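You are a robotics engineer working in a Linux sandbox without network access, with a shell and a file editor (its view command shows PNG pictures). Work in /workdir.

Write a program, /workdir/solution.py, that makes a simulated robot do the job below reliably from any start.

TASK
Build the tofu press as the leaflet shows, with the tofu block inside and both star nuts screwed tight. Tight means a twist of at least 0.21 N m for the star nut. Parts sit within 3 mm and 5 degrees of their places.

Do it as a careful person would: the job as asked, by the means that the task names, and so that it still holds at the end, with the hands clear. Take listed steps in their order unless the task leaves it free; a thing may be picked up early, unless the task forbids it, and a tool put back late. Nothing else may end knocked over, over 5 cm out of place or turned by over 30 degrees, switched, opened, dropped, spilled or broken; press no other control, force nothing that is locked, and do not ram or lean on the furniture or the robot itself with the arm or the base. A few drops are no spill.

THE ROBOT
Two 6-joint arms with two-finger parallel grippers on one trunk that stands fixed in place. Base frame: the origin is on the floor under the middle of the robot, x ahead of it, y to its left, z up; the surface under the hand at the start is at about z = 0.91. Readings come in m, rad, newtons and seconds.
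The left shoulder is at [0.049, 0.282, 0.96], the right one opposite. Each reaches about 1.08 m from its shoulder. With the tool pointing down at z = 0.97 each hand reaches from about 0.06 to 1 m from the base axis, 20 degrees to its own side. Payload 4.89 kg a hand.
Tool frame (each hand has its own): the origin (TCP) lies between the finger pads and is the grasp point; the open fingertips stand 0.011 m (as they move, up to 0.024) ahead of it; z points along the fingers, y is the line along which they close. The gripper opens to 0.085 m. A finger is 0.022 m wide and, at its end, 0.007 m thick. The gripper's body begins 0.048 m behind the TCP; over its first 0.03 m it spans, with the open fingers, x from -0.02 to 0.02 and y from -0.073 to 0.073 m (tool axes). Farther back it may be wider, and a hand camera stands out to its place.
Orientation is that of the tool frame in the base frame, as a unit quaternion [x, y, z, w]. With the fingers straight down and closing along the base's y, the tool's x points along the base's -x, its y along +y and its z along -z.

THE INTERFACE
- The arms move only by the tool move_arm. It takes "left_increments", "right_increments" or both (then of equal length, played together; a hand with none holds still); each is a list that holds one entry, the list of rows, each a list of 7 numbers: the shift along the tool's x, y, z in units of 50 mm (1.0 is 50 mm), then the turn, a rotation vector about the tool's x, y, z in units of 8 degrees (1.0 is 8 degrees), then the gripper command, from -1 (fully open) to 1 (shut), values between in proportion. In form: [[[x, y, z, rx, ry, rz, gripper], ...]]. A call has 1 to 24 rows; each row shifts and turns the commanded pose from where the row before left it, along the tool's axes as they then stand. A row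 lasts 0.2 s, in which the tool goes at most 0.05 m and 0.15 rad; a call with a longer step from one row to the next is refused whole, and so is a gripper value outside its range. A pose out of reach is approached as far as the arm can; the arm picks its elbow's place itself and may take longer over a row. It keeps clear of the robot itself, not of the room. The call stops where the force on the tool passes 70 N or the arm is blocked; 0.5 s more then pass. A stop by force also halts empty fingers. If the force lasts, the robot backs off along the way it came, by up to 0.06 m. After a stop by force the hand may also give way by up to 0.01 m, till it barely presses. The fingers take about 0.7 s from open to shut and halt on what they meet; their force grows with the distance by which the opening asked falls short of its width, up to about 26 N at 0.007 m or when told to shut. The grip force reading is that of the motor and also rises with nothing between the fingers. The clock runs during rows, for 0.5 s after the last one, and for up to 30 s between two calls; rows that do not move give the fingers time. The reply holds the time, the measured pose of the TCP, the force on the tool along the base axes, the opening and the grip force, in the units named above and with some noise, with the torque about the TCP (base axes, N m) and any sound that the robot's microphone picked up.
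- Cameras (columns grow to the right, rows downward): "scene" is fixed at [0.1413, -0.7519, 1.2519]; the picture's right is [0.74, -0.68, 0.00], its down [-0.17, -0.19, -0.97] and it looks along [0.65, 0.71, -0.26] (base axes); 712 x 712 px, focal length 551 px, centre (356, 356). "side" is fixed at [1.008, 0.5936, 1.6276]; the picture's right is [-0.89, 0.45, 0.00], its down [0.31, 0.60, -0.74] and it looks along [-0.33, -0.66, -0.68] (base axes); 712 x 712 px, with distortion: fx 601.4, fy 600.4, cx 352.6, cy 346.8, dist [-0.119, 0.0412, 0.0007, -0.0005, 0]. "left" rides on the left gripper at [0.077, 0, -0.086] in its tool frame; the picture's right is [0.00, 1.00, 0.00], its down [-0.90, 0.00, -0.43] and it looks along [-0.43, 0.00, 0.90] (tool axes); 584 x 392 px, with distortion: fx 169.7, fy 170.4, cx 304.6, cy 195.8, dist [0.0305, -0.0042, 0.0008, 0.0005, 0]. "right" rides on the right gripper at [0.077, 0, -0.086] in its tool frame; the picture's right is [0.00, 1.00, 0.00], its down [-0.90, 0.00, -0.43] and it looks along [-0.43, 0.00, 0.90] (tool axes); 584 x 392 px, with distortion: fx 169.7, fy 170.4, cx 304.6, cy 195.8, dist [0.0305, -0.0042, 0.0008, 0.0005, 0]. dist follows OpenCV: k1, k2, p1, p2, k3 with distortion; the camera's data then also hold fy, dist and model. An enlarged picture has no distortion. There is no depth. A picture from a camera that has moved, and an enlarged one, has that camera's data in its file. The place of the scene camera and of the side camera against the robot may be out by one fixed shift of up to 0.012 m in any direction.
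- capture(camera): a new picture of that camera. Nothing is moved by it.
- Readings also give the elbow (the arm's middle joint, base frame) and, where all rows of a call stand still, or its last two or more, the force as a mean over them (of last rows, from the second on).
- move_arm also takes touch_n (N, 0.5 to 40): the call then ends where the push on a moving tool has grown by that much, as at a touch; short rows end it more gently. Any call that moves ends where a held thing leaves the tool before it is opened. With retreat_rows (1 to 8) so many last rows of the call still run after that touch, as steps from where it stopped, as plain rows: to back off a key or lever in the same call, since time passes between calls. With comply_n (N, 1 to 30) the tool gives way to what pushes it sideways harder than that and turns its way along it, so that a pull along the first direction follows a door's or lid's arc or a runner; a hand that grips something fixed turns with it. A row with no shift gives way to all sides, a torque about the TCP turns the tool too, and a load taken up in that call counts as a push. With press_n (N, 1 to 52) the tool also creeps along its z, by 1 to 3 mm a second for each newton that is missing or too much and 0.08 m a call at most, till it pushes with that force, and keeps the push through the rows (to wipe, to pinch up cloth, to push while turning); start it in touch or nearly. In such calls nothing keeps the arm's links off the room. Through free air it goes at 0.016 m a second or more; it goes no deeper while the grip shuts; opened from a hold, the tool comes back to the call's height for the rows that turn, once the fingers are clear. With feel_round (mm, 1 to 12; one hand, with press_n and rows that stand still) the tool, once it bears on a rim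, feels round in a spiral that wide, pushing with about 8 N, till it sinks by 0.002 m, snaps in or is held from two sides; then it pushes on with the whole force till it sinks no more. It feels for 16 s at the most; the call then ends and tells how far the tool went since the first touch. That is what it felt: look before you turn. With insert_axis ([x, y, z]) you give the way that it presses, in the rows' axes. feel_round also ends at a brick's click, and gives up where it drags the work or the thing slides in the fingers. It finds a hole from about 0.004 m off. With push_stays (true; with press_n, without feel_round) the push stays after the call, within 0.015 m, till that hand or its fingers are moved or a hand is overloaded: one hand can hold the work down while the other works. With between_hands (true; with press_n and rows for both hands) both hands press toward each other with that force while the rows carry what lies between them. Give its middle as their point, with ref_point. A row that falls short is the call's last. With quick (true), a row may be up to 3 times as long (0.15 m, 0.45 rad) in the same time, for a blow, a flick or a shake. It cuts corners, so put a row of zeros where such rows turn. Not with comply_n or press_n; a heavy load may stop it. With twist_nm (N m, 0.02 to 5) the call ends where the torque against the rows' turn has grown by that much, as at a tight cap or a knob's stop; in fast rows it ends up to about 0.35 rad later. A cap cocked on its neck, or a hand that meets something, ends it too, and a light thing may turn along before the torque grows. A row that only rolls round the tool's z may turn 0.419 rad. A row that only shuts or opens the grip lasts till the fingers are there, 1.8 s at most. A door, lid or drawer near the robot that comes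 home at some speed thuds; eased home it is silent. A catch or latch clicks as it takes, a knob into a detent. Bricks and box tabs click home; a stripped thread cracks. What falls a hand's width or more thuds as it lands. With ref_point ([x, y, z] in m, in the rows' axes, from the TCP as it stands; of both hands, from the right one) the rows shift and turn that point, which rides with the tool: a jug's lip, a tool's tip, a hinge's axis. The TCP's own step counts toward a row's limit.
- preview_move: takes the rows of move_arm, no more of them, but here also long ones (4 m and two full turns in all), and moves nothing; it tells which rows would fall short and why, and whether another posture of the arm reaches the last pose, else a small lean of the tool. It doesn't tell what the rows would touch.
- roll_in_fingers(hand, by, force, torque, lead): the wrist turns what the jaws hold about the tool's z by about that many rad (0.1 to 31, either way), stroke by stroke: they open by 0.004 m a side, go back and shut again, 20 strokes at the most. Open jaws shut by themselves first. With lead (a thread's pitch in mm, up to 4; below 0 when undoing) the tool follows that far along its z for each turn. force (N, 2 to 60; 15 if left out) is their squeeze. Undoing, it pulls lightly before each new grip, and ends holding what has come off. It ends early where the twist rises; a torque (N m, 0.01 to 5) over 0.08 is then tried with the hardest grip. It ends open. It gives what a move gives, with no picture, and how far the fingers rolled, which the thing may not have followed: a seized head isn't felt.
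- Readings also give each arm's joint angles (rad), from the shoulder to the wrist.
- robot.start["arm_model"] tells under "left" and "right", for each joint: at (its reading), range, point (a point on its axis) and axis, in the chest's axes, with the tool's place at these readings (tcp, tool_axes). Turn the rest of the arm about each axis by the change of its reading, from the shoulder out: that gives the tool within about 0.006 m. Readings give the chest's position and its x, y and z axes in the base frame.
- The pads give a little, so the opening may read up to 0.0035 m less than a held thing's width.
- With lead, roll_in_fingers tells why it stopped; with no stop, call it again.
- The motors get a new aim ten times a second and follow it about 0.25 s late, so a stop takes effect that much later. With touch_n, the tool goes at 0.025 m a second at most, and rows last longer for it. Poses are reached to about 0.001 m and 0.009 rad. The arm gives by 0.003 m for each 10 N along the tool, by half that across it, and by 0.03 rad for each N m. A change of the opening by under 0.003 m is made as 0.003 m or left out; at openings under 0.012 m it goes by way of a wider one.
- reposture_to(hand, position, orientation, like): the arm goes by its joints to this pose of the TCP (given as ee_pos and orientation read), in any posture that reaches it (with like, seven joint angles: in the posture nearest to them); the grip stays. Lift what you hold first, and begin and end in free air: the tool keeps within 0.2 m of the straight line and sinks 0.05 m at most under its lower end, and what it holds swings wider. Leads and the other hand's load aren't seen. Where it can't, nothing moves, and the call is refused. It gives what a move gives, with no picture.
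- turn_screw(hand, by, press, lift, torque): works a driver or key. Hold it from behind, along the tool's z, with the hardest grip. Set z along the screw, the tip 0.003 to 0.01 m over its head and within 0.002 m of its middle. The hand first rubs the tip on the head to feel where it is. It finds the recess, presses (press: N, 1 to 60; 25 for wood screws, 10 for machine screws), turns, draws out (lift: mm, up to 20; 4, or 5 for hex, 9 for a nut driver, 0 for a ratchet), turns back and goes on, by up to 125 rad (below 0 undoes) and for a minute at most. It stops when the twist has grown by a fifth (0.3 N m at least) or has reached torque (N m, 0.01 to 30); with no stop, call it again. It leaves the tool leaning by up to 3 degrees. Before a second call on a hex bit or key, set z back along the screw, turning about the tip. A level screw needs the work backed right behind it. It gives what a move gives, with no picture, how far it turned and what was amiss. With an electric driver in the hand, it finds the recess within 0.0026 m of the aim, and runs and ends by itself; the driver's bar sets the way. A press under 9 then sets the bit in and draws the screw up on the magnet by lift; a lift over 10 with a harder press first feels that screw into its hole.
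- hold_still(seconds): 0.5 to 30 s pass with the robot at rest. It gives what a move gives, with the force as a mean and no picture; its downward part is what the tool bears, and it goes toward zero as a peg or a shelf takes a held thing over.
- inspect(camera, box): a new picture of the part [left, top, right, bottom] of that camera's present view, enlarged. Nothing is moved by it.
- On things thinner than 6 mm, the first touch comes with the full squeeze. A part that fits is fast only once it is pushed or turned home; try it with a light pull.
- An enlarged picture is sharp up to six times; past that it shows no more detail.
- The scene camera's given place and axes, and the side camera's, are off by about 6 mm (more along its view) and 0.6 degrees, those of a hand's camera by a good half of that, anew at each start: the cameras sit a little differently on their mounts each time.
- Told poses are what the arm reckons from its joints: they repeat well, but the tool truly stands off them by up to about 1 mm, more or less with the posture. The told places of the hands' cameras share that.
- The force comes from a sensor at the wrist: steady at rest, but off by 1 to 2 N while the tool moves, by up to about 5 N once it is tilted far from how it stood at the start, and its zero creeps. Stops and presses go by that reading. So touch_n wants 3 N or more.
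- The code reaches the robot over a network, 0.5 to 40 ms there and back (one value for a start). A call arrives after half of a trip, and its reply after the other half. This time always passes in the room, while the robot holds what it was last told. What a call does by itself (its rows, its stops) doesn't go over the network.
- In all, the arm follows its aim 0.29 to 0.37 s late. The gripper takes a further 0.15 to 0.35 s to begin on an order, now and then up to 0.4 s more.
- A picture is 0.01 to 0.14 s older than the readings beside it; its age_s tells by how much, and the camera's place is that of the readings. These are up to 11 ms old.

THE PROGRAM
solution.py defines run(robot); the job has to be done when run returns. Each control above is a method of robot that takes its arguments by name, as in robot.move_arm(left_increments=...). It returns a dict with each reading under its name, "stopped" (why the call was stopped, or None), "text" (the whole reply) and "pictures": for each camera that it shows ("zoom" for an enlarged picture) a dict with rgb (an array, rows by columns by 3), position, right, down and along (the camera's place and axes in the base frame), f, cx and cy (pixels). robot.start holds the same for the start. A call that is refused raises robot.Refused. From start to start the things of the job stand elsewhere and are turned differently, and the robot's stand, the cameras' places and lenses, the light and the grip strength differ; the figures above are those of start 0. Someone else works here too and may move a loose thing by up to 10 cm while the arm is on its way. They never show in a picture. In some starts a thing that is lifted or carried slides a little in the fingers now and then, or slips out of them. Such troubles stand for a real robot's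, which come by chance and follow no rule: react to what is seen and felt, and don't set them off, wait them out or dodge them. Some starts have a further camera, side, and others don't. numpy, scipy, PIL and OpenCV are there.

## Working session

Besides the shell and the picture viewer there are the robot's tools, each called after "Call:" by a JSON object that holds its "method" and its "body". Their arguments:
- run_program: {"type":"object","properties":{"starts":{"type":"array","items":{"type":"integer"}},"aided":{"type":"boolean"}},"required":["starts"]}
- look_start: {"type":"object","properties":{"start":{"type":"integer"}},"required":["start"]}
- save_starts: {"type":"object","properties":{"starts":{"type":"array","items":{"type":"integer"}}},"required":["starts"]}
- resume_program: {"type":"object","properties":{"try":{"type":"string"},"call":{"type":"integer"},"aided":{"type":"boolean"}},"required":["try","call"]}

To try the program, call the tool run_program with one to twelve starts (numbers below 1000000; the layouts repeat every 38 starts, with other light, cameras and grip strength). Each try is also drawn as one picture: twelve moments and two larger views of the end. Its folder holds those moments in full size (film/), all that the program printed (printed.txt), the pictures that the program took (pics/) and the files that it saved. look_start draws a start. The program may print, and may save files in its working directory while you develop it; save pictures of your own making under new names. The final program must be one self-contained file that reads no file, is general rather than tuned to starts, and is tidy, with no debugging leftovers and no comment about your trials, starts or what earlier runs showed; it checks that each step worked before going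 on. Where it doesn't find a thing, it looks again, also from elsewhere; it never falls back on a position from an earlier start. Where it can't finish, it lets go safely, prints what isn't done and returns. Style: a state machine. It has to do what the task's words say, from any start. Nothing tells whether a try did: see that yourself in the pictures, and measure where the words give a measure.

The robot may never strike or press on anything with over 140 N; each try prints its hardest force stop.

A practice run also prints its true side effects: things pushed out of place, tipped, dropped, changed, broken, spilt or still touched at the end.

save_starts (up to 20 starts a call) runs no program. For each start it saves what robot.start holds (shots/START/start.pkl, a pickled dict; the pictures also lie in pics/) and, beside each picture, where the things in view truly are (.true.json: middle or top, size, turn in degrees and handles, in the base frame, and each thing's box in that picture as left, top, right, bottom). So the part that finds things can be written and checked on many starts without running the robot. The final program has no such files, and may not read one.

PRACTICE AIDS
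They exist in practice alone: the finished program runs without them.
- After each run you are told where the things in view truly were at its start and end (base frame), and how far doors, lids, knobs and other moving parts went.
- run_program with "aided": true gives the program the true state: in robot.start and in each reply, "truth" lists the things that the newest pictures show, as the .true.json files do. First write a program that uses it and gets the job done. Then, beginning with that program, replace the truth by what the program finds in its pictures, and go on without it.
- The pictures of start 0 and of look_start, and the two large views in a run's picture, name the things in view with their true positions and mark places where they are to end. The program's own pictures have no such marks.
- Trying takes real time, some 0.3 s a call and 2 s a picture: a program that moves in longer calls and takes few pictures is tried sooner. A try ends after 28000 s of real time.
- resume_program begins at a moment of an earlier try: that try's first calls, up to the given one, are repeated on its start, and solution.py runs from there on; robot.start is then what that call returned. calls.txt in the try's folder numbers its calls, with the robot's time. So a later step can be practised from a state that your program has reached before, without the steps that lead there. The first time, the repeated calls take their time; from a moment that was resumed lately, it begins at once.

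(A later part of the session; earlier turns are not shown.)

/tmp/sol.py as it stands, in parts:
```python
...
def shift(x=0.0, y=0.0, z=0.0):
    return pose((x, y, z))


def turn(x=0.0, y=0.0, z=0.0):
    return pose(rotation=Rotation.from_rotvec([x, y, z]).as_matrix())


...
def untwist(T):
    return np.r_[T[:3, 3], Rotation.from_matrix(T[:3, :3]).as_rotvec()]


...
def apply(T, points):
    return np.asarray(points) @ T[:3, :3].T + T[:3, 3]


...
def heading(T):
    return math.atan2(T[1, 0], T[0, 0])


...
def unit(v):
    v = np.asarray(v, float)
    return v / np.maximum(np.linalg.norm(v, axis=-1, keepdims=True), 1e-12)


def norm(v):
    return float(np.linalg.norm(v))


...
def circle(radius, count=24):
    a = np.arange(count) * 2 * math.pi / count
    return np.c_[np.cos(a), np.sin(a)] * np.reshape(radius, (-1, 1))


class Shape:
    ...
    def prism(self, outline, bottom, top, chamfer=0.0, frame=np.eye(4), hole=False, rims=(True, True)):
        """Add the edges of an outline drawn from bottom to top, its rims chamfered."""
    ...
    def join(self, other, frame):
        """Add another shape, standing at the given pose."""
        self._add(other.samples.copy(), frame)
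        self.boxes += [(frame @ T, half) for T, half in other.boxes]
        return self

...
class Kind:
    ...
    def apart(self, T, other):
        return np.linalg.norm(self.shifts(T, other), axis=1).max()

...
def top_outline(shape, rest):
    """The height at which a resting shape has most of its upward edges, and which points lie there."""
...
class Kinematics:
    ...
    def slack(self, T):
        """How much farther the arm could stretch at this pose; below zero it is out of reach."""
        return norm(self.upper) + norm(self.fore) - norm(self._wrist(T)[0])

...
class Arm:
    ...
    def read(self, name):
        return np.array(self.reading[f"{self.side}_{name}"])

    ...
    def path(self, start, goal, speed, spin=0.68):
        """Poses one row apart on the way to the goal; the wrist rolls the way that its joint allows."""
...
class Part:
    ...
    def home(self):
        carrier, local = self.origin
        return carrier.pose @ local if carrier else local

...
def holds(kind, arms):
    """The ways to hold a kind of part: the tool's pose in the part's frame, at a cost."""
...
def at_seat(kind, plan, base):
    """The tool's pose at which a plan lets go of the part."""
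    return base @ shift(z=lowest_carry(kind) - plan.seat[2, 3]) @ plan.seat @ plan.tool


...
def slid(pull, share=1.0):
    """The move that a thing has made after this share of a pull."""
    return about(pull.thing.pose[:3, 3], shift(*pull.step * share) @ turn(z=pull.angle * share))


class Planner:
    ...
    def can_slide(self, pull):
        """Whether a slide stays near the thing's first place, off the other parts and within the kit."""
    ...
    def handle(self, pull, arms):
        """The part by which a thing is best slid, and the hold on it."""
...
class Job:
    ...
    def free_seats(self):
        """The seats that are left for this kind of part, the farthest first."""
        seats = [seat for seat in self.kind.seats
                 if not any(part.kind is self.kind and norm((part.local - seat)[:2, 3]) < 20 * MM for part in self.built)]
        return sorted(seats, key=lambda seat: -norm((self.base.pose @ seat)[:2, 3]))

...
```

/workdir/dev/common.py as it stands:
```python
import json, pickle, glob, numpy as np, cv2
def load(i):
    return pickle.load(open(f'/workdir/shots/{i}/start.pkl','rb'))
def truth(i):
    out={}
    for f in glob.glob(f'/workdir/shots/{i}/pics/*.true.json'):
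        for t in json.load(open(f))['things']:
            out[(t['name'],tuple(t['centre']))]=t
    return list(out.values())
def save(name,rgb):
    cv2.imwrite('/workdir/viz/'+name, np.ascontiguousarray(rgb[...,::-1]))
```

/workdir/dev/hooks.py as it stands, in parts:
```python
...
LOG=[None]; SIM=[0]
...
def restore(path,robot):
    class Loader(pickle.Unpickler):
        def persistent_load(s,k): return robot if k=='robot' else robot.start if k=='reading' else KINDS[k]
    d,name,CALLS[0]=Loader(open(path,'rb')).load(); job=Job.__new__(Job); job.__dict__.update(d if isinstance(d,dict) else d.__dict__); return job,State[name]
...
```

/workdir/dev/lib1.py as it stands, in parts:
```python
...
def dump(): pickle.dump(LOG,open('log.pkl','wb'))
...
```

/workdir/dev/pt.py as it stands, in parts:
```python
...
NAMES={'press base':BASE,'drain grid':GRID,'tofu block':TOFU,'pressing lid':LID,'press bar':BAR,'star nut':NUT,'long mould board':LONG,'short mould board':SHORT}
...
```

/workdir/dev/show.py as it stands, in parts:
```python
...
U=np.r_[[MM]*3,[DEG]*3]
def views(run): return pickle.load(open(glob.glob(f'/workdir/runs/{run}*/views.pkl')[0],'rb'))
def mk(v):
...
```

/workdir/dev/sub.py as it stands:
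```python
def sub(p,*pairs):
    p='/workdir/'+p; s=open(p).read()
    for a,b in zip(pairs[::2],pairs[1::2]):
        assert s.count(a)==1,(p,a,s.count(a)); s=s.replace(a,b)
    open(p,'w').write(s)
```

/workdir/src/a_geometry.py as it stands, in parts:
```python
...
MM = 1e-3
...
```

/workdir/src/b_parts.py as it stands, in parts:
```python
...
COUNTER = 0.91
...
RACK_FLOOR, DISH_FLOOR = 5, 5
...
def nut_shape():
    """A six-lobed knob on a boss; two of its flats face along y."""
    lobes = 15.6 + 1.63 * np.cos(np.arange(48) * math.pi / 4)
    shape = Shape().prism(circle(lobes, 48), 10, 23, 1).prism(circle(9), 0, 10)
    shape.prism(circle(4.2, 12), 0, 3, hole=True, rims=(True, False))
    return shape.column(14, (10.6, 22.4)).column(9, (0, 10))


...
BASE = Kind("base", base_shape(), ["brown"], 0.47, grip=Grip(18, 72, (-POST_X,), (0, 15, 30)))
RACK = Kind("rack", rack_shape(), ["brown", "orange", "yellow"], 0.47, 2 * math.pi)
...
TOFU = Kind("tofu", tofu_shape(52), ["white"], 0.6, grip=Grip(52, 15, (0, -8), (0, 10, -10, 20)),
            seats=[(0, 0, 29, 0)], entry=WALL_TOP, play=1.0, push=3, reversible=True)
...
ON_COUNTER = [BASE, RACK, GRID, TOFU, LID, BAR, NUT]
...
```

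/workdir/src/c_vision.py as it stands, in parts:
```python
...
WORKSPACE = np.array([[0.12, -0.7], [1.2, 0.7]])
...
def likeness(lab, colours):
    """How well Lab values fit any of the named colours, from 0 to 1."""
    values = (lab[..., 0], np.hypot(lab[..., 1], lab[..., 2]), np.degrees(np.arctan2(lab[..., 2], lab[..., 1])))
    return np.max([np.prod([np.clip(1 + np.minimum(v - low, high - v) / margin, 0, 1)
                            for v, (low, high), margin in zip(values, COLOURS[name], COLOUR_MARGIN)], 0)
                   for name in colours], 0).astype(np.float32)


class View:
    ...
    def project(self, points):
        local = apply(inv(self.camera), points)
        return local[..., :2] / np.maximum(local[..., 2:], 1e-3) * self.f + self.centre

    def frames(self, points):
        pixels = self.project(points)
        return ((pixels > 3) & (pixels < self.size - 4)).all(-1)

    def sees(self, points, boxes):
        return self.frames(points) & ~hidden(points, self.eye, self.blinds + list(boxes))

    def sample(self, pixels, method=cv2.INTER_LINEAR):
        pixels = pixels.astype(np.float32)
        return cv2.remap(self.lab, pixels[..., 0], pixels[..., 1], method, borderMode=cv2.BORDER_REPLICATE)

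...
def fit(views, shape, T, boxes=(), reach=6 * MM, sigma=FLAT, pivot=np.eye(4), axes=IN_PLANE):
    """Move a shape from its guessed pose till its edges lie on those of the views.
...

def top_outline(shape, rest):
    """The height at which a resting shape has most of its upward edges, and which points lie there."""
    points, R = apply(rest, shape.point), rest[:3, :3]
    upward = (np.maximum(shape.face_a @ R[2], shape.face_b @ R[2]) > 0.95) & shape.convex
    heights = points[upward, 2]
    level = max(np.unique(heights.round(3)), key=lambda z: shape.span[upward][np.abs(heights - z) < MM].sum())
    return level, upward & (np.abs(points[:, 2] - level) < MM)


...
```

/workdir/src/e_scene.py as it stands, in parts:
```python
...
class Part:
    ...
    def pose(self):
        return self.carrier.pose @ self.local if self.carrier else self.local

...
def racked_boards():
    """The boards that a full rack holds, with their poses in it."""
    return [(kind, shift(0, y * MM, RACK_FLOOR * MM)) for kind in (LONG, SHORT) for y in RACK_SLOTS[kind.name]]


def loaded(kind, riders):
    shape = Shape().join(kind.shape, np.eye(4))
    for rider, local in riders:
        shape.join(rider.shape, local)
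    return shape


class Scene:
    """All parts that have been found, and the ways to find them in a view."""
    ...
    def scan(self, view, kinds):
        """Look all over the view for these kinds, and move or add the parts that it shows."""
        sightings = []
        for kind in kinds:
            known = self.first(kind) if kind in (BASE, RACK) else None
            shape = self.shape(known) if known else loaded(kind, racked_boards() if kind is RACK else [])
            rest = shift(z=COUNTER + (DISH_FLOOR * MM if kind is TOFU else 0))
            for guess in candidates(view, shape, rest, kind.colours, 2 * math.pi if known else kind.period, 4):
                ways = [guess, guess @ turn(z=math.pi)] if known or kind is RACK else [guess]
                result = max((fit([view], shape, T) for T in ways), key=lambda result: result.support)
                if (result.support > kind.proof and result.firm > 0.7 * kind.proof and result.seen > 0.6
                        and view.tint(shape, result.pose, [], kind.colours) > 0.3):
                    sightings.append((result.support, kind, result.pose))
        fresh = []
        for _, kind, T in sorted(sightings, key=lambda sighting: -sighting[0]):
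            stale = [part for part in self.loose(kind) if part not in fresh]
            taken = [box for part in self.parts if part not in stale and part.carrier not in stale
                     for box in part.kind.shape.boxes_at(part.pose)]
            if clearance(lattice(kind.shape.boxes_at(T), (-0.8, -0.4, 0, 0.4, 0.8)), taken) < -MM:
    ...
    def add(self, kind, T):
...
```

```bash
cd /workdir; sed -n '1,75p' runs/042_start56/log.txt | cut -c1-200; echo; grep -n "pull\|plan " runs/042_start52/log.txt | cut -c1-200 | head -20; ls runs/042_start52/states | sort -n | tr '\n' ' '; grep "== PLAN step 8" runs/042_start52/log.txt | head -2
```

```text
[0] == SURVEY step 0 right sim 0 real 0 cpu 0
[3]      v0 scan base r6 sup 0.64 firm 0.54 seen 1.00 d [-0.26 -0.89  0.   -0.   -0.    0.66] [0.764, 0.055, 0.91]
[10]      v1 calibrate base r22 sup 0.68 firm 0.56 seen 0.96 d [-0.12 -0.32  3.1   0.07 -0.44 -0.07] 
[10]      v2 calibrate base r22 sup 0.68 firm 0.67 seen 1.00 d [ 2.44 -0.01  5.18 -0.16 -0.3  -0.21] 
[10]      v3 calibrate base r22 sup 0.64 firm 0.62 seen 1.00 d [ 2.72 -2.61  5.16  0.06  0.04 -0.19] 
[10]      v1 calibrate base r12 sup 0.68 firm 0.57 seen 0.96 d [ 0.06  0.01 -1.44  0.02 -0.37  0.08] 
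[10]      v2 calibrate base r12 sup 0.68 firm 0.66 seen 1.00 d [ 0.03 -0.16  0.1   0.01 -0.27  0.  ] 
[10]      v3 calibrate base r12 sup 0.64 firm 0.62 seen 1.00 d [ 0.15  0.1   0.15 -0.01 -0.07 -0.02] 
[10]      v1 calibrate base r6 sup 0.68 firm 0.57 seen 0.96 d [ 0.04  0.02 -1.46  0.02 -0.37  0.08] 
[10]      v2 calibrate base r6 sup 0.68 firm 0.66 seen 1.00 d [ 0.03 -0.16  0.1   0.01 -0.27  0.  ] 
[10]      v3 calibrate base r6 sup 0.64 firm 0.62 seen 1.00 d [ 0.14  0.09  0.15 -0.01 -0.07 -0.02] 
[10]      v1 calibrate base r2 sup 0.68 firm 0.57 seen 0.96 d [ 0.04  0.02 -1.45  0.02 -0.37  0.08] 
[10]      v2 calibrate base r2 sup 0.68 firm 0.66 seen 1.00 d [ 0.03 -0.16  0.1   0.01 -0.27  0.  ] 
[10]      v3 calibrate base r2 sup 0.64 firm 0.62 seen 1.00 d [ 0.14  0.09  0.16 -0.01 -0.06 -0.02] 
[10]      v1 calibrate base r1 sup 0.68 firm 0.57 seen 0.96 d [ 0.13 -0.01 -1.56 -0.03 -0.33  0.05] 
[10]      v2 calibrate base r1 sup 0.68 firm 0.66 seen 1.00 d [ 0.03 -0.16  0.1   0.01 -0.27  0.  ] 
[10]      v3 calibrate base r1 sup 0.64 firm 0.62 seen 1.00 d [ 0.13  0.09  0.16 -0.01 -0.07 -0.02] 
[10]      v1 calibrate base r1 sup 0.64 firm 0.48 seen 0.96 d [-0.11  0.08 -0.   -0.   -0.   -0.  ] 
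[10]      v2 calibrate base r1 sup 0.67 firm 0.66 seen 1.00 d [ 0.01 -0.12  0.    0.   -0.    0.  ] 
[10]      v3 calibrate base r1 sup 0.63 firm 0.62 seen 1.00 d [ 0.09  0.07  0.   -0.   -0.    0.01] 
[10]    mount right [ 0.23 -0.33  5.46  0.09 -0.15  0.13] base [0.7672, 0.0564] 48.4757408547697
[12]      v4 scan lid r6 sup 0.45 firm 0.32 seen 1.00 d [-1.95  1.31 -0.    0.   -0.    0.78] [0.992, 0.263, 0.91]
[12]      v4 scan bar r6 sup 0.64 firm 0.63 seen 0.76 d [ 0.65  1.17 -0.    0.    0.   -1.56] [0.691, 0.118, 0.91]
[14]      v5 scan drain grid r6 sup 0.82 firm 0.79 seen 1.00 d [ 1.04 -0.18 -0.    0.   -0.   -0.98] [0.589, -0.242, 0.91]
[14]      v5 scan drain grid r6 sup 0.66 firm 0.62 seen 1.00 d [ 0.59 -1.15 -0.    0.   -0.   -1.09] [0.601, -0.233, 0.91]
[14]      v5 scan drain grid r6 sup 0.64 firm 0.57 seen 1.00 d [ 0.18 -0.85 -0.    0.    0.    2.36] [0.577, -0.251, 0.91]
[14]      v5 scan drain grid r6 sup 0.50 firm 0.35 seen 1.00 d [ 0.71 -0.47  0.    0.   -0.    0.08] [0.667, -0.114, 0.91]
[14]      v5 scan tofu r6 sup 0.75 firm 0.71 seen 1.00 d [ 0.82 -0.36  0.   -0.   -0.    0.47] [0.585, -0.05, 0.915]
[14]      v5 scan lid r6 sup 0.67 firm 0.62 seen 1.00 d [ 0.97  0.12 -0.    0.   -0.   -0.98] [0.589, -0.241, 0.91]
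[14]      v5 scan lid r6 sup 0.79 firm 0.78 seen 1.00 d [ 0.29 -0.58 -0.    0.    0.   -0.03] [0.667, -0.114, 0.91]
[14]      v5 scan star nut r6 sup 0.66 firm 0.66 seen 1.00 d [ 0.54  0.77 -0.    0.   -0.    1.49] [0.402, -0.103, 0.91]
[14]      v5 scan star nut r6 sup 0.63 firm 0.62 seen 1.00 d [-0.13  0.95 -0.   -0.   -0.    3.09] [0.491, -0.111, 0.91]
[24]      v7 calibrate base r22 sup 0.72 firm 0.72 seen 1.00 d [-2.22  3.31 -3.91  0.29 -0.09 -0.42] 
[24]      v8 calibrate base r22 sup 0.74 firm 0.72 seen 1.00 d [ 5.38  0.64 -3.31  0.22 -0.25 -0.48] 
[24]      v9 calibrate base r22 sup 0.70 firm 0.69 seen 1.00 d [-3.43 -4.74 -2.86 -0.09 -0.01 -0.53] 
[24]      v7 calibrate base r12 sup 0.72 firm 0.72 seen 1.00 d [-0.04  0.03  0.09  0.07 -0.09  0.06] 
[24]      v8 calibrate base r12 sup 0.74 firm 0.71 seen 1.00 d [ 0.06  0.07 -0.33  0.21 -0.03  0.  ] 
[24]      v9 calibrate base r12 sup 0.70 firm 0.69 seen 1.00 d [ 0.05  0.05  0.04  0.07 -0.17 -0.04] 
[24]      v7 calibrate base r6 sup 0.72 firm 0.72 seen 1.00 d [-0.04  0.03  0.1   0.07 -0.09  0.06] 
[24]      v8 calibrate base r6 sup 0.74 firm 0.72 seen 1.00 d [ 0.05  0.07 -0.31  0.21 -0.04  0.01] 
[24]      v9 calibrate base r6 sup 0.70 firm 0.69 seen 1.00 d [ 0.04  0.05  0.05  0.07 -0.17 -0.04] 
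[24]      v7 calibrate base r2 sup 0.72 firm 0.72 seen 1.00 d [-0.04  0.03  0.1   0.06 -0.08  0.06] 
[24]      v8 calibrate base r2 sup 0.74 firm 0.72 seen 1.00 d [ 0.05  0.06 -0.32  0.21 -0.03  0.  ] 
[24]      v9 calibrate base r2 sup 0.70 firm 0.69 seen 1.00 d [ 0.04  0.04  0.05  0.06 -0.18 -0.05] 
[24]      v7 calibrate base r1 sup 0.72 firm 0.72 seen 1.00 d [-0.04  0.02  0.1   0.06 -0.09  0.06] 
[24]      v8 calibrate base r1 sup 0.74 firm 0.72 seen 1.00 d [ 0.05  0.06 -0.32  0.21 -0.03  0.  ] 
[24]      v9 calibrate base r1 sup 0.70 firm 0.69 seen 1.00 d [ 0.05  0.04  0.05  0.07 -0.18 -0.04] 
[24]      v7 calibrate base r1 sup 0.72 firm 0.72 seen 1.00 d [-0.03 -0.01  0.    0.   -0.    0.02] 
[24]      v8 calibrate base r1 sup 0.72 firm 0.70 seen 1.00 d [ 0.02 -0.06 -0.    0.   -0.   -0.01] 
[24]      v9 calibrate base r1 sup 0.70 firm 0.69 seen 1.00 d [ 0.02 -0.01  0.    0.   -0.   -0.01] 
[24]    mount left [ 1.15  4.8  -0.83 -0.22  0.18 -0.3 ] base [0.7676, 0.0561] 48.33220781408252
[34]      v13 scan rack r6 sup 0.46 firm 0.43 seen 0.69 d [-1.    7.55 -0.    0.    0.   -0.2 ] [0.908, 0.254, 0.91]
[37] PRINT survey: not found: rack
[37] == RECOVER step 0 right sim 110.9 real 212 cpu 28
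[37] == SURVEY step 0 right sim 110.9 real 212 cpu 28
[54]      v21 scan rack r6 sup 0.47 firm 0.43 seen 0.68 d [-0.8   7.69 -0.    0.    0.   -0.28] [0.908, 0.254, 0.91]
[57] PRINT survey: not found: rack
[57] == RECOVER step 0 right sim 169.5 real 308 cpu 43
[57] == SURVEY step 0 right sim 169.5 real 308 cpu 43
[74]      v29 scan rack r6 sup 0.46 firm 0.43 seen 0.68 d [-1.01  7.69 -0.    0.    0.   -0.25] [0.908, 0.254, 0.91]
[77] PRINT survey: not found: rack
[77] == RECOVER step 0 right sim 227.1 real 410 cpu 57
[77] == SURVEY step 0 right sim 227.1 real 410 cpu 57
[94]      v37 scan rack r6 sup 0.47 firm 0.44 seen 0.68 d [-0.76  7.87 -0.    0.    0.   -0.18] [0.908, 0.254, 0.91]
[94] == PLAN step 0 left sim 275.9 real 500 cpu 69
[94]    pull rack [-33.53 -10.03   0.  ] -24.0
[94] == PULL step 0 left sim 275.9 real 506 cpu 73
[96]      v38 locate rack r12 sup 0.71 firm 0.71 seen 0.78 d [ 0.36 10.29 -0.   -0.   -0.   -0.2 ] 
[96]      v38 locate short board r3 sup 0.82 firm 0.81 seen 0.92 d [ 0.02  0.04  0.   -0.    0.    0.01] 
[98]      v39 locate rack r12 sup 0.65 firm 0.63 seen 0.75 d [ 0.12 -0.09 -0.   -0.    0.   -0.03] 
[98]      v39 locate short board r3 sup 0.60 firm 0.59 seen 1.00 d [ 0.1  -0.11  0.   -0.    0.    0.18] 
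[100]      feel False short [ 0.35 -0.38  0.09] F [1.1 1.1 1.7] M [-0.26  0.12  0.07]
[101]      grip 0.0 gap 0.0099 38.7
[103]      grip 16.0 gap 0.0161 0.0
[105]      v40 locate rack r8 sup 0.58 firm 0.52 seen 0.67 d [-3.52  0.1   0.   -0.   -0.    2.09] 

55:[26]    pull rack [-34.12  -7.8    0.  ] -24.0
66:[38]    plan long board left cost 7.1 tool [12.25 -0.   53.21] tilt 30 seat [ 0. 34. 14.]
103:[62]    plan long board left cost 5.6 tool [ 8.38 -0.   55.02] tilt 20 seat [  0. -34.  14.]
139:[87]    plan short board left cost 4.1 tool [14.75 -0.   57.21] tilt 30 seat [50.4  0.  20. ]
221:[145]    pull base [-6.78 13.38  0.  ] 0.0
229:[155]    plan short board left cost 7.2 tool [14.75 -0.   57.21] tilt 30 seat [-50.4   0.   20. ]
265:[181]    plan drain grid left cost 3.4 tool [-0.   -0.   23.71] tilt 0 seat [ 0.  0. 20.]
300:[204]    plan tofu left cost 2.1 tool [ 0.   0.  35.8] tilt 0 seat [ 0.  0. 29.]
339:[229]    plan lid left cost 0.9 tool [ 0.    0.   39.26] tilt 0 seat [ 0.  0. 62.]
385:[253]    plan lid left cost 0.7 tool [-0.   -0.   39.26] tilt 0 seat [ 0.  0. 62.]
420:[275]    plan bar left cost 2.1 tool [-4.17  0.   27.17] tilt 10 seat [ 0.  0. 94.]
0.pkl 26.pkl 38.pkl 45.pkl 48.pkl 60.pkl 62.pkl 69.pkl 72.pkl 85.pkl 87.pkl 98.pkl 101.pkl 103.pkl 109.pkl 117.pkl 129.pkl 132.pkl 143.pkl 145.pkl 155.pkl 164.pkl 168.pkl 179.pkl 181.pkl 189.pkl 192.pkl 202.pkl 204.pkl 215.pkl 218.pkl 227.pkl 229.pkl 240.pkl 243.pkl 245.pkl 253.pkl 261.pkl 264.pkl 273.pkl 275.pkl 282.pkl 285.pkl 295.pkl 297.pkl 299.pkl 305.pkl 307.pkl 313.pkl 315.pkl 321.pkl 323.pkl 329.pkl 331.pkl 337.pkl 339.pkl 345.pkl 347.pkl 353.pkl 355.pkl 361.pkl 363.pkl 369.pkl [297] == PLAN step 8 left sim 587.2 real 1239 cpu 118
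[305] == PLAN step 8 left sim 610.7 real 1336 cpu 143
```

```bash
cd /workdir; python dev/show.py 042_start56 4 6 10 11 13 14; cat dev/pt.py dev/pt2.py; ls shots | head -80 | tr '\n' ' '; cat dev/vt.py
```

```text
import sys,time; sys.path[:0]=['/workdir/src','/workdir/dev']
from f_plan import *
from common import *
NAMES={'press base':BASE,'drain grid':GRID,'tofu block':TOFU,'pressing lid':LID,'press bar':BAR,'star nut':NUT,'long mould board':LONG,'short mould board':SHORT}
class R: pass
def setup(i):
    r=R(); r.start=load(i); arms=[Arm(r,'left'),Arm(r,'right')]; T=truth(i); sc=Scene()
    bs=[t for t in T if 'mould' in t['name']]; c=np.mean([t['centre'][:2] for t in bs],0); d=np.mean([t['centre'][:2] for t in bs if 'long' in t['name']],0)-c
    sc.add(RACK,shift(*c,COUNTER)@turn(z=math.atan2(d[1],d[0])-math.pi/2))
    for t in T:
        k=NAMES.get(t['name'])
        if k and k not in(LONG,SHORT): sc.add(k,shift(*t['centre'][:2],COUNTER+(.005 if k is TOFU else 0))@turn(z=t['yaw']*DEG))
    pl=Planner(sc,arms); pl.note_kit(); return sc,pl,arms
if __name__=='__main__':
  for i in map(int,sys.argv[1:]):
    sc,pl,arms=setup(i); base=sc.first(BASE); out=[]; t0=time.time(); used=[]
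    for kind in LEAFLET:
        part=max(sc.loose(kind),key=lambda p:p.pose[0,3]); seats=[s for s in kind.seats if not any(norm(p.local[:3,3]-s[:3,3])<.01 for p in sc.riders(base,kind))]
        if kind is NUT: seats=[max(seats,key=lambda s:(base.pose@s)[0,3])]
        p=pl.plan(part,seats,arms)
        if not p or p.cost>12:
            t1=time.time(); u=pl.pull(part,seats,arms)
            if u and (not p or u.cost<p.cost):
                out.append(f'[PULL {u.thing.kind.name} {np.round(u.step[:2]*1e3)} {u.angle/DEG:.0f} by {u.hold.arm.side[0]} {time.time()-t1:.0f}s]'); u.thing.put(slid(u)@u.thing.pose,None); p=pl.plan(part,seats,arms)
        if p:
            tilt=math.degrees(math.acos(-p.tool[2,2].clip(-1,1))); out.append(f'{kind.name[:2]}:{p.arm.side[0]}{tilt:.0f}/{p.cost:.0f}'); part.put(base.pose@p.seat,base); arms=[p.arm]+[a for a in arms if a is not p.arm]
        else: out.append(kind.name[:2]+':NONE'); part.put(base.pose@seats[0],base)
    print(i,f'{time.time()-t0:.0f}s',' '.join(out),flush=True)
from pt import *
out=[]
for i in range(38):
    sc,pl,arms=setup(i); base=sc.first(BASE); row=[]
    for kind in (LONG,LONG,SHORT,SHORT,GRID,TOFU,LID,BAR,NUT,NUT):
        part=sc.loose(kind)[0]; seats=[s for s in kind.seats if not any(norm(p.local[:3,3]-s[:3,3])<.01 for p in sc.riders(base,kind))]
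        seat=max(seats,key=lambda s:(base.pose@s)[0,3]); pts=sc.points(part); s=''
        for arm in arms:
            best=99
            for p in pl.placings(part,[seat],[arm],base.pose):
                if p.cost>=best: break
                low=base.pose@shift(z=lowest_carry(kind)-p.seat[2,3])@p.seat@p.tool
                best=min(best,p.cost+pl.room_cost(arm,low,p.width+RELEASE_BY,pts))
            s+=arm.side[0] if best<10 else arm.side[0].upper() if best<30 else '-'
        row.append(s); part.put(base.pose@seat,base)
    print(i,base.pose[:2,3].round(2),sc.first(RACK).pose[:2,3].round(2),' '.join(row))
0 1 10 11 12 13 14 15 16 17 18 19 2 20 21 22 23 24 25 26 27 28 29 3 30 31 32 33 34 35 36 37 4 5 6 7 8 9 import sys,glob,time; sys.path[:0]=['/workdir/src','/workdir/dev']
from c_vision import *
from lib1 import at,pickle
from common import truth,save
def campose(pic):
    R=np.stack([pic['right'],pic['down'],pic['along']],1); u,_,v=np.linalg.svd(R); return pose(pic['position'],u@v)
def draw(view,rgb,items,k=2):
    im=cv2.resize(rgb,None,fx=k,fy=k,interpolation=cv2.INTER_CUBIC)
    for shape,T,boxes in items:
        tr=Trace(view,shape,T,boxes,1*MM)
        if not len(tr.weight): continue
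        w=tr.match(np.zeros(len(tr.weight)),.35*MM)[1]
        for q,s in zip((view.project(tr.points)+.5)*k-.5,w): cv2.circle(im,(int(q[0]*16),int(q[1]*16)),14,(0,255,0) if s>.4 else (255,0,255),-1,cv2.LINE_AA,4)
    return im
NAMES={'press base':BASE,'drain grid':GRID,'tofu block':TOFU,'pressing lid':LID,'press bar':BAR,'star nut':NUT,'long mould board':LONG,'short mould board':SHORT}
def fullrack():
    s=Shape().join(RACK.shape,np.eye(4))
    for k in(LONG,SHORT):
        for y in RACK_SLOTS[k.name]: s.join(k.shape,shift(0,y*MM,5*MM))
    return s
if __name__=='__main__':
    FR=fullrack()
    for d in sorted(glob.glob('/workdir/runs/017_*'))[:int(sys.argv[1])]:
        i=int(d.split('start')[1]); T=truth(i)
        for vi,l in enumerate(pickle.load(open(d+'/log.pkl','rb'))[:2]):
            v=View(l['pic'],campose(l['pic'])); out=[]; t0=time.time()
            for k in(BASE,RACK,GRID,TOFU,LID,BAR,NUT):
                sh=FR if k is RACK else k.shape
                tr=[np.array(t['centre'][:2]) for t in T if NAMES.get(t['name']) is k] or [np.mean([t['centre'][:2] for t in T if 'mould' in t['name']],0)]
                res=[]
                for P in candidates(v,sh,shift(z=COUNTER+(.005 if k is TOFU else 0)),k.colours,k.period,4):
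                    f=fit(v,sh,P); e=min(norm(f.pose[:2,3]-x) for x in tr)
                    res.append(f"{'*' if e<.012 else ''}{f.support:.2f}/{f.seen:.1f}/{v.tint(sh,f.pose,[],k.colours):.1f}")
                if any(v.frames(np.r_[x,.92]) for x in tr) or res: out.append(k.name[:5]+('' if any(v.frames(np.r_[x,.92]) for x in tr) else '(out)')+' '+' '.join(res))
            print(i,vi,f'{time.time()-t0:.1f}s',' | '.join(out))
```

View /workdir/viz/m.png

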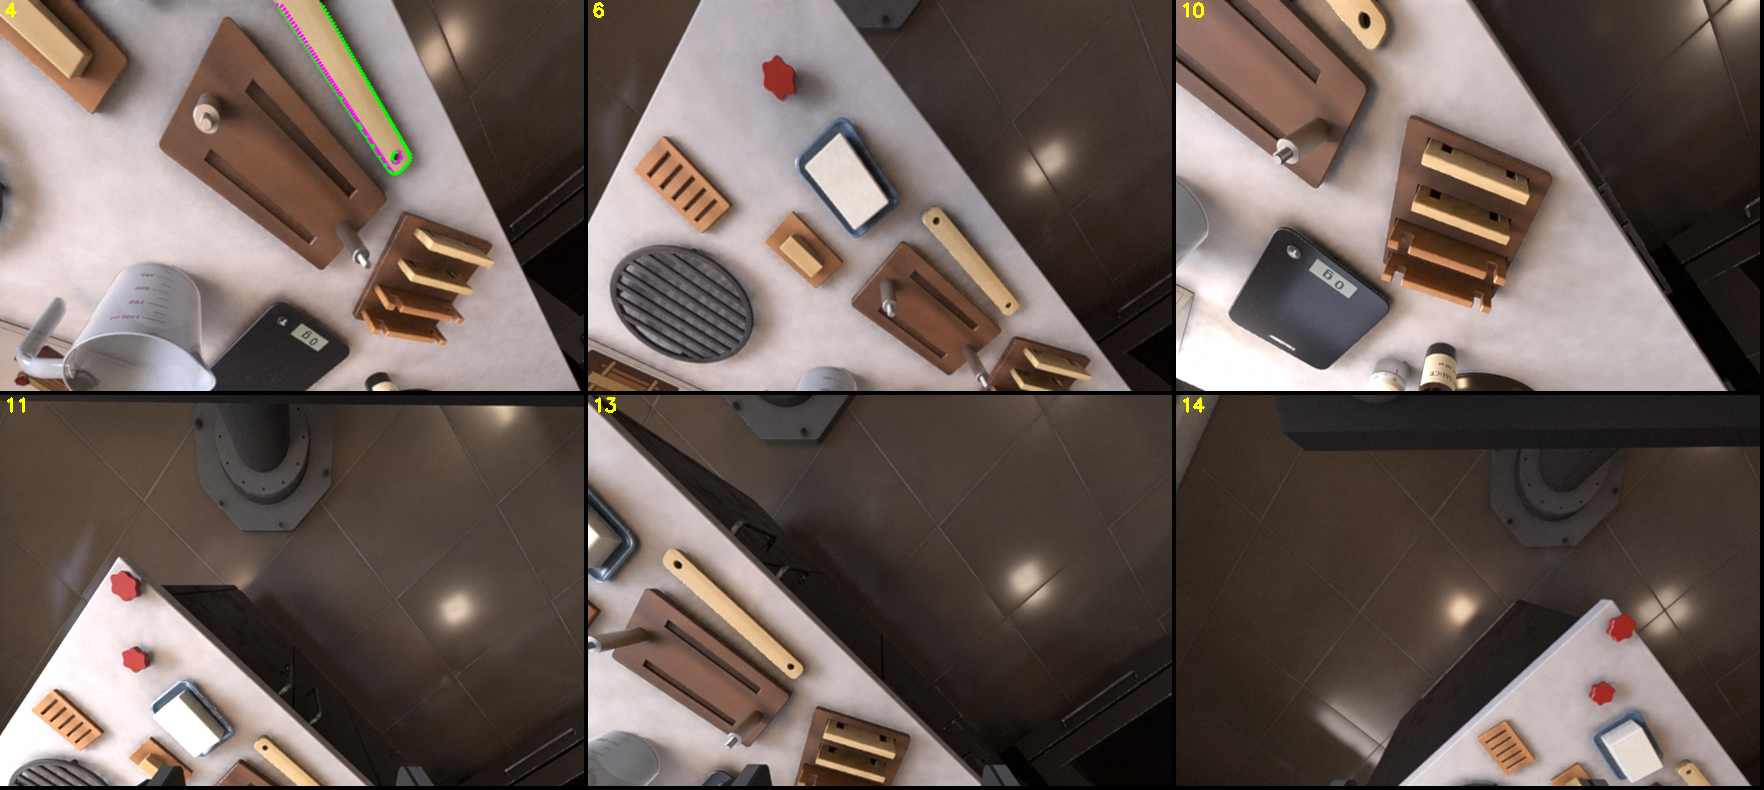

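```bash
cd /workdir; cat > dev/rk2.py <<'EOF'
import sys,glob,time,re,os; sys.path[:0]=['/workdir/src','/workdir/dev']
from show import *
import e_scene
from e_scene import *
from common import truth
def rack_truth(i):
    T=truth(i%38); bs=[t for t in T if 'mould' in t['name']]; c=np.mean([t['centre'][:2] for t in bs],0); d=np.mean([t['centre'][:2] for t in bs if 'long' in t['name']],0)-c
    return shift(*c,COUNTER)@turn(z=math.atan2(d[1],d[0])-math.pi/2)
if not os.path.exists('/workdir/viz/survey.pkl'):
    out=[]
    for d in sorted(glob.glob('/workdir/runs/0[34]*/views.pkl')):
        run=d.split('/')[-2]; i=int(run.split('start')[1]); L=open(d.replace('views.pkl','log.txt')).read()
        m=re.search(r'\[(\d+)\] == PLAN',L)
        if not m or any(o[0]==i for o in out): continue
        V=pickle.load(open(d,'rb'))
        for v in V:
            if v['call']<=min(int(m[1]),40) and not any(f['caller']=='calibrate' for f in v['fits']): out.append((i,run,dict(v,fits=[])))
    pickle.dump(out,open('/workdir/viz/survey.pkl','wb'))
S=pickle.load(open('/workdir/viz/survey.pkl','rb'))
if __name__=='__main__':
    print(len(S),sorted({s[0] for s in S}))
    shape=loaded(RACK,racked_boards()); print(top_outline(shape,shift(z=COUNTER))[0])
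    for i in (56,18): print(i,untwist(rack_truth(i)))
EOF
python dev/rk2.py; cat dev/common.py
```

```text
122 [0, 1, 3, 4, 5, 6, 7, 8, 9, 13, 19, 23, 24, 27, 29, 32, 34, 35, 48, 49, 50, 51, 52, 53, 54, 55, 56, 57, 58, 59]
0.923
56 [ 0.92  0.25  0.91 -0.   -0.   -1.89]
18 [ 0.92  0.25  0.91 -0.   -0.   -1.89]
import json, pickle, glob, numpy as np, cv2
def load(i):
    return pickle.load(open(f'/workdir/shots/{i}/start.pkl','rb'))
def truth(i):
    out={}
    for f in glob.glob(f'/workdir/shots/{i}/pics/*.true.json'):
        for t in json.load(open(f))['things']:
            out[(t['name'],tuple(t['centre']))]=t
    return list(out.values())
def save(name,rgb):
    cv2.imwrite('/workdir/viz/'+name, np.ascontiguousarray(rgb[...,::-1]))
```

```bash
cd /workdir; cat > dev/rk3.py <<'EOF'
from rk2 import *
shape=loaded(RACK,racked_boards()); rest=shift(z=COUNTER); n=ok=0; t0=time.time(); seen=collections.defaultdict(list)
for i,run,v in S:
    T=rack_truth(i); view,rgb=mk(v)
    if view.sees(apply(T,shape.point),[]).mean()<.8: continue
    C=candidates(view,shape,rest,RACK.colours,2*math.pi,4); best=0; e=99; wrong=0
    for g in C:
        for G in (g,g@turn(z=math.pi)):
            r=fit([view],shape,G,reach=float(sys.argv[1])*MM)
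            if RACK.apart(r.pose,T)<.012: best=max(best,r.support); e=min(e,RACK.apart(G,T)/MM)
            else: wrong=max(wrong,r.support)
    seen[i].append(f'{best:.2f}/{e:.0f}/{wrong:.2f}'); n+=1; ok+=best>.47
print(dict(seen),ok,n,time.time()-t0)
EOF
python dev/rk3.py 6
python - <<'EOF'
import sys; sys.path.insert(0,'/workdir/dev')
from sub import sub
s=open('/workdir/src/c_vision.py').read()
i=s.index('def top_outline')
s=s[:i]+'''def top_outlines(shape, rest):
    """The upward edges of a resting shape at each height that has many of them: the height, and for each point
    its place, its direction and its share of them all."""
    points, R = apply(rest, shape.point), rest[:3, :3]
    left = (np.maximum(shape.face_a @ R[2], shape.face_b @ R[2]) > 0.95) & shape.convex
    share, outlines = shape.span / shape.span[left].sum(), []
    while share[left].sum() > 0.2:
        level = max(np.unique(points[left, 2].round(3)),
                    key=lambda z: share[left & (np.abs(points[:, 2] - z) < MM)].sum())
        chosen = left & (np.abs(points[:, 2] - level) < MM)
        way = np.arctan2(*(shape.tangent[chosen] @ R[:2].T).T[::-1])
        outlines.append((level, points[chosen, :2], way, share[chosen]))
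        left &= ~chosen
    return outlines


def candidates(view, shape, rest, colours, period, count):
    """Poses on the counter at which the top outlines and colour of a resting shape suit the picture best."""
    outlines = top_outlines(shape, rest)
    radius = np.linalg.norm(apply(rest, shape.point)[:, :2], axis=1).max()
    cell = np.clip(radius / 30, 2 * MM, 3.5 * MM)
    xs, ys = (np.arange(low, high, cell) for low, high in WORKSPACE.T)
    ground = np.dstack([*np.meshgrid(xs, ys), np.zeros((len(ys), len(xs)))])
    framed = view.frames(ground + outlines[0][0] * UP)
    if framed.sum() < 100:
        return []
    ground, layers = ground[ndimage.find_objects(framed.astype(int))[0]], []
    for level, *_ in outlines:
        framed = view.frames(ground + level * UP)
        plan = cv2.GaussianBlur(view.sample(view.project(ground + level * UP)), (0, 0), 0.6)
        dy, dx = np.gradient(plan, axis=(0, 1))
        energy = (dx * dx + dy * dy).sum(2) + 3.0 ** 2
        layers.append([cv2.GaussianBlur((layer.sum(2) / energy * framed).astype(np.float32), (0, 0), 0.6)
                       for layer in (dy * dy - dx * dx, -2 * dx * dy)] + [likeness(plan, colours) * framed])
    half = math.ceil(radius / cell) + 1
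    best, best_yaw = np.zeros((2, *framed.shape), np.float32)
    for yaw in np.linspace(0, period, math.ceil(period * radius / (1.5 * cell)), endpoint=False):
        edges = colour = 0
        for (_, points, way, share), pictures in zip(outlines, layers):
            spots = np.rint(points @ turn(z=yaw)[:2, :2].T / cell).astype(np.int32) + half
            kernels = np.zeros((3, 2 * half + 1, 2 * half + 1), np.float32)
            for kernel, wave in zip(kernels, (np.cos, np.sin)):
                np.add.at(kernel, (spots[:, 1], spots[:, 0]), wave(2 * (way + yaw)) * share)
            cv2.fillConvexPoly(kernels[2], cv2.convexHull(spots), 1.0)
            kernels[2] *= share.sum() / kernels[2].sum()
            a, b, tint = (cv2.filter2D(picture, -1, kernel, borderType=cv2.BORDER_CONSTANT)
                          for picture, kernel in zip(pictures, kernels))
            edges, colour = edges + a + b, colour + tint
        score = edges * np.minimum(colour + 0.05, 0.8)
        best_yaw[score > best] = yaw
        best = np.maximum(best, score)
    rows, columns = np.nonzero((best == ndimage.maximum_filter(best, 9)) & (best > 0.06))
    order = np.argsort(-best[rows, columns])[:count]
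    return [shift(*ground[r, c, :2]) @ turn(z=best_yaw[r, c]) @ rest for r, c in zip(rows[order], columns[order])]
'''
open('/tmp/c_vision_old.py','w').write(open('/workdir/src/c_vision.py').read())
open('/workdir/src/c_vision.py','w').write(s)
EOF
python - <<'EOF'
import sys; sys.path[:0]=['/workdir/src']
from e_scene import *
for k in ON_COUNTER:
    sh=loaded(k,racked_boards() if k is RACK else [])
    print(k.name,[(round(l*1000-910),round(s.sum(),2)) for l,_,_,s in top_outlines(sh,shift(z=COUNTER))])
EOF
sed -i 's/print(top_outline.*//' dev/rk2.py; python dev/rk3.py 6
```

```text
{1: ['0.67/13/0.37', '0.67/6/0.37', '0.63/6/0.43', '0.74/5/0.44'], 19: ['0.67/12/0.44', '0.72/7/0.47'], 23: ['0.63/11/0.40', '0.71/2/0.42', '0.69/5/0.48'], 24: ['0.61/11/0.51', '0.69/6/0.53'], 27: ['0.61/3/0.53', '0.79/4/0.57'], 29: ['0.54/6/0.45', '0.66/5/0.49'], 32: ['0.60/10/0.45', '0.62/5/0.45'], 34: ['0.52/6/0.44', '0.58/8/0.44', '0.00/99/0.32', '0.60/6/0.42', '0.48/14/0.36'], 35: ['0.54/9/0.44', '0.62/2/0.46', '0.36/12/0.37'], 5: ['0.66/10/0.51', '0.79/3/0.54'], 6: ['0.74/8/0.42', '0.75/8/0.42'], 7: ['0.63/5/0.47', '0.62/1/0.48'], 13: ['0.70/8/0.44', '0.70/4/0.44'], 0: ['0.71/6/0.52', '0.72/2/0.56'], 3: ['0.64/12/0.53', '0.76/6/0.53'], 4: ['0.64/6/0.52', '0.67/2/0.54'], 8: ['0.65/3/0.51', '0.66/3/0.54'], 9: ['0.68/5/0.42', '0.73/2/0.45'], 48: ['0.67/4/0.47', '0.74/3/0.51'], 49: ['0.65/6/0.48', '0.64/3/0.47', '0.63/8/0.49', '0.70/7/0.60'], 50: ['0.67/7/0.42', '0.65/3/0.41'], 51: ['0.71/9/0.44', '0.75/1/0.47'], 52: ['0.32/17/0.32', '0.00/99/0.36', '0.49/17/0.40'], 53: ['0.64/7/0.48', '0.79/7/0.59'], 54: ['0.77/5/0.50', '0.78/3/0.50'], 55: ['0.69/8/0.44', '0.71/6/0.44'], 56: ['0.33/19/0.29', '0.00/99/0.33', '0.39/14/0.33', '0.33/24/0.30'], 57: ['0.74/9/0.47', '0.79/5/0.50'], 58: ['0.77/4/0.61',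 '0.77/4/0.62'], 59: ['0.65/6/0.51', '0.65/3/0.50']} 64 72 160.9811236858368
base [(20, np.float64(0.9))]
rack [(13, np.float64(0.62)), (61, np.float64(0.19))]
drain grid [(9, np.float64(1.0))]
tofu [(33, np.float64(1.0))]
lid [(10, np.float64(0.67)), (31, np.float64(0.33))]
bar [(14, np.float64(1.0))]
star nut [(23, np.float64(0.64)), (10, np.float64(0.36))]
{1: ['0.67/5/0.42', '0.67/3/0.42', '0.63/3/0.43', '0.74/8/0.46'], 19: ['0.67/9/0.44', '0.72/3/0.47'], 23: ['0.63/8/0.42', '0.71/5/0.43', '0.69/4/0.48'], 24: ['0.61/7/0.51', '0.69/4/0.53'], 27: ['0.61/4/0.54', '0.79/5/0.57'], 29: ['0.54/5/0.45', '0.66/3/0.49'], 32: ['0.60/9/0.45', '0.62/8/0.45'], 34: ['0.52/7/0.44', '0.58/2/0.44', '0.41/9/0.45', '0.60/7/0.42', '0.48/14/0.61'], 35: ['0.53/10/0.44', '0.62/2/0.46', '0.72/2/0.42'], 5: ['0.66/14/0.50', '0.79/4/0.54'], 6: ['0.74/3/0.44', '0.76/4/0.47'], 7: ['0.63/7/0.47', '0.62/2/0.48'], 13: ['0.70/6/0.44', '0.70/3/0.44'], 0: ['0.71/6/0.52', '0.72/4/0.56'], 3: ['0.64/4/0.52', '0.76/3/0.53'], 4: ['0.64/7/0.51', '0.67/2/0.54'], 8: ['0.66/4/0.51', '0.66/8/0.54'], 9: ['0.68/4/0.42', '0.73/1/0.48'], 48: ['0.67/4/0.48', '0.74/4/0.51'], 49: ['0.65/7/0.48', '0.64/7/0.47', '0.63/4/0.49', '0.70/4/0.60'], 50: ['0.67/8/0.42', '0.65/3/0.41'], 51: ['0.71/8/0.44', '0.75/3/0.47'], 52: ['0.69/13/0.42', '0.73/10/0.43', '0.78/6/0.40'], 53: ['0.64/7/0.48', '0.79/4/0.59'], 54: ['0.77/3/0.50', '0.78/1/0.50'], 55: ['0.69/3/0.44', '0.71/1/0.44'], 56: ['0.57/4/0.37', '0.62/4/0.40', '0.68/3/0.33', '0.60/4/0.39'], 57: ['0.74/4/0.47', '0.79/1/0.50'], 58: ['0.77/6/0.61', '0.77/6/0.62'], 59: ['0.65/8/0.51', '0.65/4/0.50']} 71 72 230.5868980884552
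```

```bash
cd /workdir; python - <<'EOF'
import sys; sys.path.insert(0,'/workdir/dev')
from sub import sub
sub('src/c_vision.py','while share[left].sum() > 0.2:','while share[left].sum() > 0.15:')
sub('src/b_parts.py','.prism(circle(9), 0, 10)\n','.prism(circle(9), 0, 10, rims=(True, False))\n')
sub('src/e_scene.py','''                ways = [guess, guess @ turn(z=math.pi)] if known or kind is RACK else [guess]
                result = max((fit([view], shape, T) for T in ways), key=lambda result: result.support)
''','''                ways = [guess, guess @ turn(z=math.pi)] if known or kind is RACK else [guess]
                result = max((fit([view], shape, T, reach=reach) for T in ways), key=lambda result: result.support)
''','''            rest = shift(z=COUNTER + (DISH_FLOOR * MM if kind is TOFU else 0))
''','''            rest = shift(z=COUNTER + (DISH_FLOOR * MM if kind is TOFU else 0))
            reach = 12 * MM if kind in (BASE, RACK) else 6 * MM
''')
EOF
cat > dev/sv.py <<'EOF'
"""Offline survey: scan logged views, compare with truth."""
from rk2 import *
from pt import NAMES
G=collections.defaultdict(list)
for i,run,v in S: G[i].append(v)
for i in sorted(G)[int(sys.argv[1])::2]:
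    T=truth(i%38); out=[]; t0=time.time()
    for n,v in enumerate(G[i][:5]):
        sc=Scene(); view,_=mk(v); row=''
        for p in sc.scan(view,ON_COUNTER):
            if p.kind is RACK: e=RACK.apart(p.pose,rack_truth(i))
            else: e=min(norm(p.pose[:2,3]-t['centre'][:2]) for t in T if NAMES.get(t['name']) is p.kind)
            row+=p.kind.name[:2]+('' if e<.012 else '!!%.0f'%(e/MM))+' '
        out.append(row)
    print(i,'%.0fs'%(time.time()-t0),'| '.join(out),flush=True)
EOF
(OMP_NUM_THREADS=1 python dev/sv.py 0 > /tmp/a.txt &  OMP_NUM_THREADS=1 python dev/sv.py 1 > /tmp/b.txt; wait); cat /tmp/a.txt /tmp/b.txt
```

```text
Still running in the background as job /tmp/bash_jobs.1000/8bbdbd1672d1 (pid 8202).
```

```bash
cd /workdir; cat /tmp/a.txt /tmp/b.txt; cat > dev/ld.py <<'EOF'
"""Load a saved state offline."""
import sys,glob; sys.path[:0]=['/workdir/src','/workdir/dev']
import hooks
from hooks import *
from common import load as load_start, save
hooks.LOG[0]=sys.stdout
class R:
    Refused=KeyError
def state(run,call):
    d=glob.glob(f'/workdir/runs/{run}*')[0]; r=R(); r.start=load_start(int(d.split('start')[1])%38)
    job,st=restore(f'{d}/states/{call}.pkl',r); JOB[0]=job; r.last={}; return job
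EOF
cat > /tmp/t.py <<'EOF'
from ld import *
j=state('042_start52',297); pl=j.planner; print(j.base.pose[:3,3],heading(j.base.pose)/DEG,j.base.home[:3,3],heading(j.base.home)/DEG)
seats=j.free_seats(); print([(j.base.pose@s)[:3,3] for s in seats])
part=[p for p in j.scene.parts if p.kind is NUT][0]
for arm in j.arms:
    print(arm.side,[round(arm.kinematics.slack(at_seat(NUT,Plan(*h,seats[0]),j.base.pose))/MM) for h in holds(NUT,[arm])])
thing=j.base; toward = pl.shoulders.mean(0) - thing.pose[:3, 3]
for swing in range(-60,61,20):
    row=[]
    for length in (15,25,35,44):
        step = turn(z=swing * DEG)[:3, :3] @ unit(toward * [1, 1, 0]) * length * MM
        pull=Pull(0,thing,None,None,step,0); p=pl.plan(part,seats[:1],j.arms,thing,slid(pull))
        row.append((pl.can_slide(pull),p and round(p.cost,1),pl.handle(pull,j.arms)[0] is not None))
    print(swing,row)
EOF
PYTHONPATH=dev python /tmp/t.py
```

```text
0 35s ba ra | ra ba | to li st dr st ba 
3 34s ba ra ba | ra ba ba | li dr st to st ba 
5 54s ba ra | st li st to dr ba | dr li ba st ba to | ra ba | to st li dr st ba 
7 35s ba ba ra | ba ba ra | li dr ba to st st ba 
9 46s ra | st dr ba li st to ba | ra | to ba li st dr st ba 
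19 55s ba ra | li to dr ba st st | li ba to ba ra st st | ba ra | li to dr ba st st 
24 37s ba ra ba | ba ra ba | st dr li to st ba 
29 36s ba ra ba | ba ba ra | li dr to st st ba 
34 52s ra ba | ba ra | li dr ba ba st to | ba li ba to ra | ra 
48 35s ra ba | ra ba | st st li to dr ba 
50 37s ba ba ra | ba ba ra | to li dr ba st st 
52 56s ba ra ba | ba ba ra | st to dr li ba st | ba li dr st ba to st | ra 
54 35s ra ba | ra ba | dr li ba st to st ba 
1 52s ra ba | ra ba | li dr ba st to ba | li ba ba st ra | ra 
4 34s ba ra ba | ba ra ba li | li dr to st st ba 
6 35s ra ba | ra ba | li dr to ba st st 
8 34s ba ra ba | ba ba ra | li dr st to st 
13 37s ba ra ba | ba ra ba | dr st li st to ba 
23 45s ba ra | ra ba | to li ba dr st ba | li to dr ra ba st 
27 45s ra | st st dr ba li ba | ra ba | st dr li ba to st ba 
32 36s ba ra | ba ra | dr st li ba to st 
35 52s ra ba | ba ra | li ba dr to st | ba li ba st | ra 
49 52s ra | to dr li ba st ba | ra | to dr li ba st ba | to li ba dr ra ba 
51 38s ba ra ba | ra ba ba | li dr st to st ba 
53 38s ba ra ba | ra ba ba | st to li dr st ba 
55 36s ba ra | ba ra | dr li st ba to st 
57 33s ba ra ba | ba ra ba | li to st st dr ba Traceback (most recent call last):
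  File "/tmp/t.py", line 1, in <module>
    from ld import *
  File "/workdir/dev/ld.py", line 3, in <module>
    import hooks
  File "/workdir/dev/hooks.py", line 3, in <module>
    import g_job, e_scene, c_vision, d_arm, f_plan
  File "/workdir/src/g_job.py", line 1, in <module>
    from f_plan import *  # build:drop
    ^^^^^^^^^^^^^^^^^^^^
  File "/workdir/src/f_plan.py", line 1, in <module>
    from e_scene import *  # build:drop
    ^^^^^^^^^^^^^^^^^^^^^
  File "/workdir/src/e_scene.py", line 1, in <module>
    from c_xsearch import *  # build:drop
    ^^^^^^^^^^^^^^^^^^^^^^^
  File "/workdir/src/c_xsearch.py", line 1, in <module>
    from c_vision import *  # build:drop
    ^^^^^^^^^^^^^^^^^^^^^^
  File "/workdir/src/c_vision.py", line 1, in <module>
    from b_parts import *  # build:drop
    ^^^^^^^^^^^^^^^^^^^^^
  File "/workdir/src/b_parts.py", line 1, in <module>
    from a_geometry import *  # build:drop
    ^^^^^^^^^^^^^^^^^^^^^^^^
  File "/workdir/src/a_geometry.py", line 7, in <module>
    import cv2
ModuleNotFoundError: No module named 'cv2'
```

```bash
cd /workdir; cp /tmp/t.py dev/t.py; python dev/t.py
```

```text
[ 0.77 -0.03  0.91] -130.24007570714144 [ 0.77 -0.04  0.91] 53.04858484579359
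[array([0.82, 0.04, 1.02]), array([ 0.71, -0.09,  1.02])]
left [2, 2, 2, 2, 2, 2]
right [-31, -31, -31, -31, -31, -31]
-60 [(False, np.float64(2.9), True), (False, np.float64(2.0), True), (False, np.float64(1.1), True), (False, np.float64(0.3), True)]
-40 [(False, np.float64(2.6), True), (False, np.float64(1.5), True), (False, np.float64(0.4), True), (False, np.float64(0.1), True)]
-20 [(False, np.float64(2.6), True), (False, np.float64(1.4), True), (False, np.float64(0.3), True), (False, np.float64(0.1), True)]
0 [(False, np.float64(2.7), True), (False, np.float64(1.7), True), (False, np.float64(0.6), True), (False, np.float64(0.1), True)]
20 [(False, np.float64(3.1), True), (False, np.float64(2.3), True), (False, np.float64(1.5), True), (False, np.float64(0.7), True)]
40 [(False, None, True), (False, np.float64(3.1), True), (False, np.float64(2.6), True), (False, np.float64(2.2), True)]
60 [(False, None, True), (False, None, True), (False, None, True), (False, None, True)]
```

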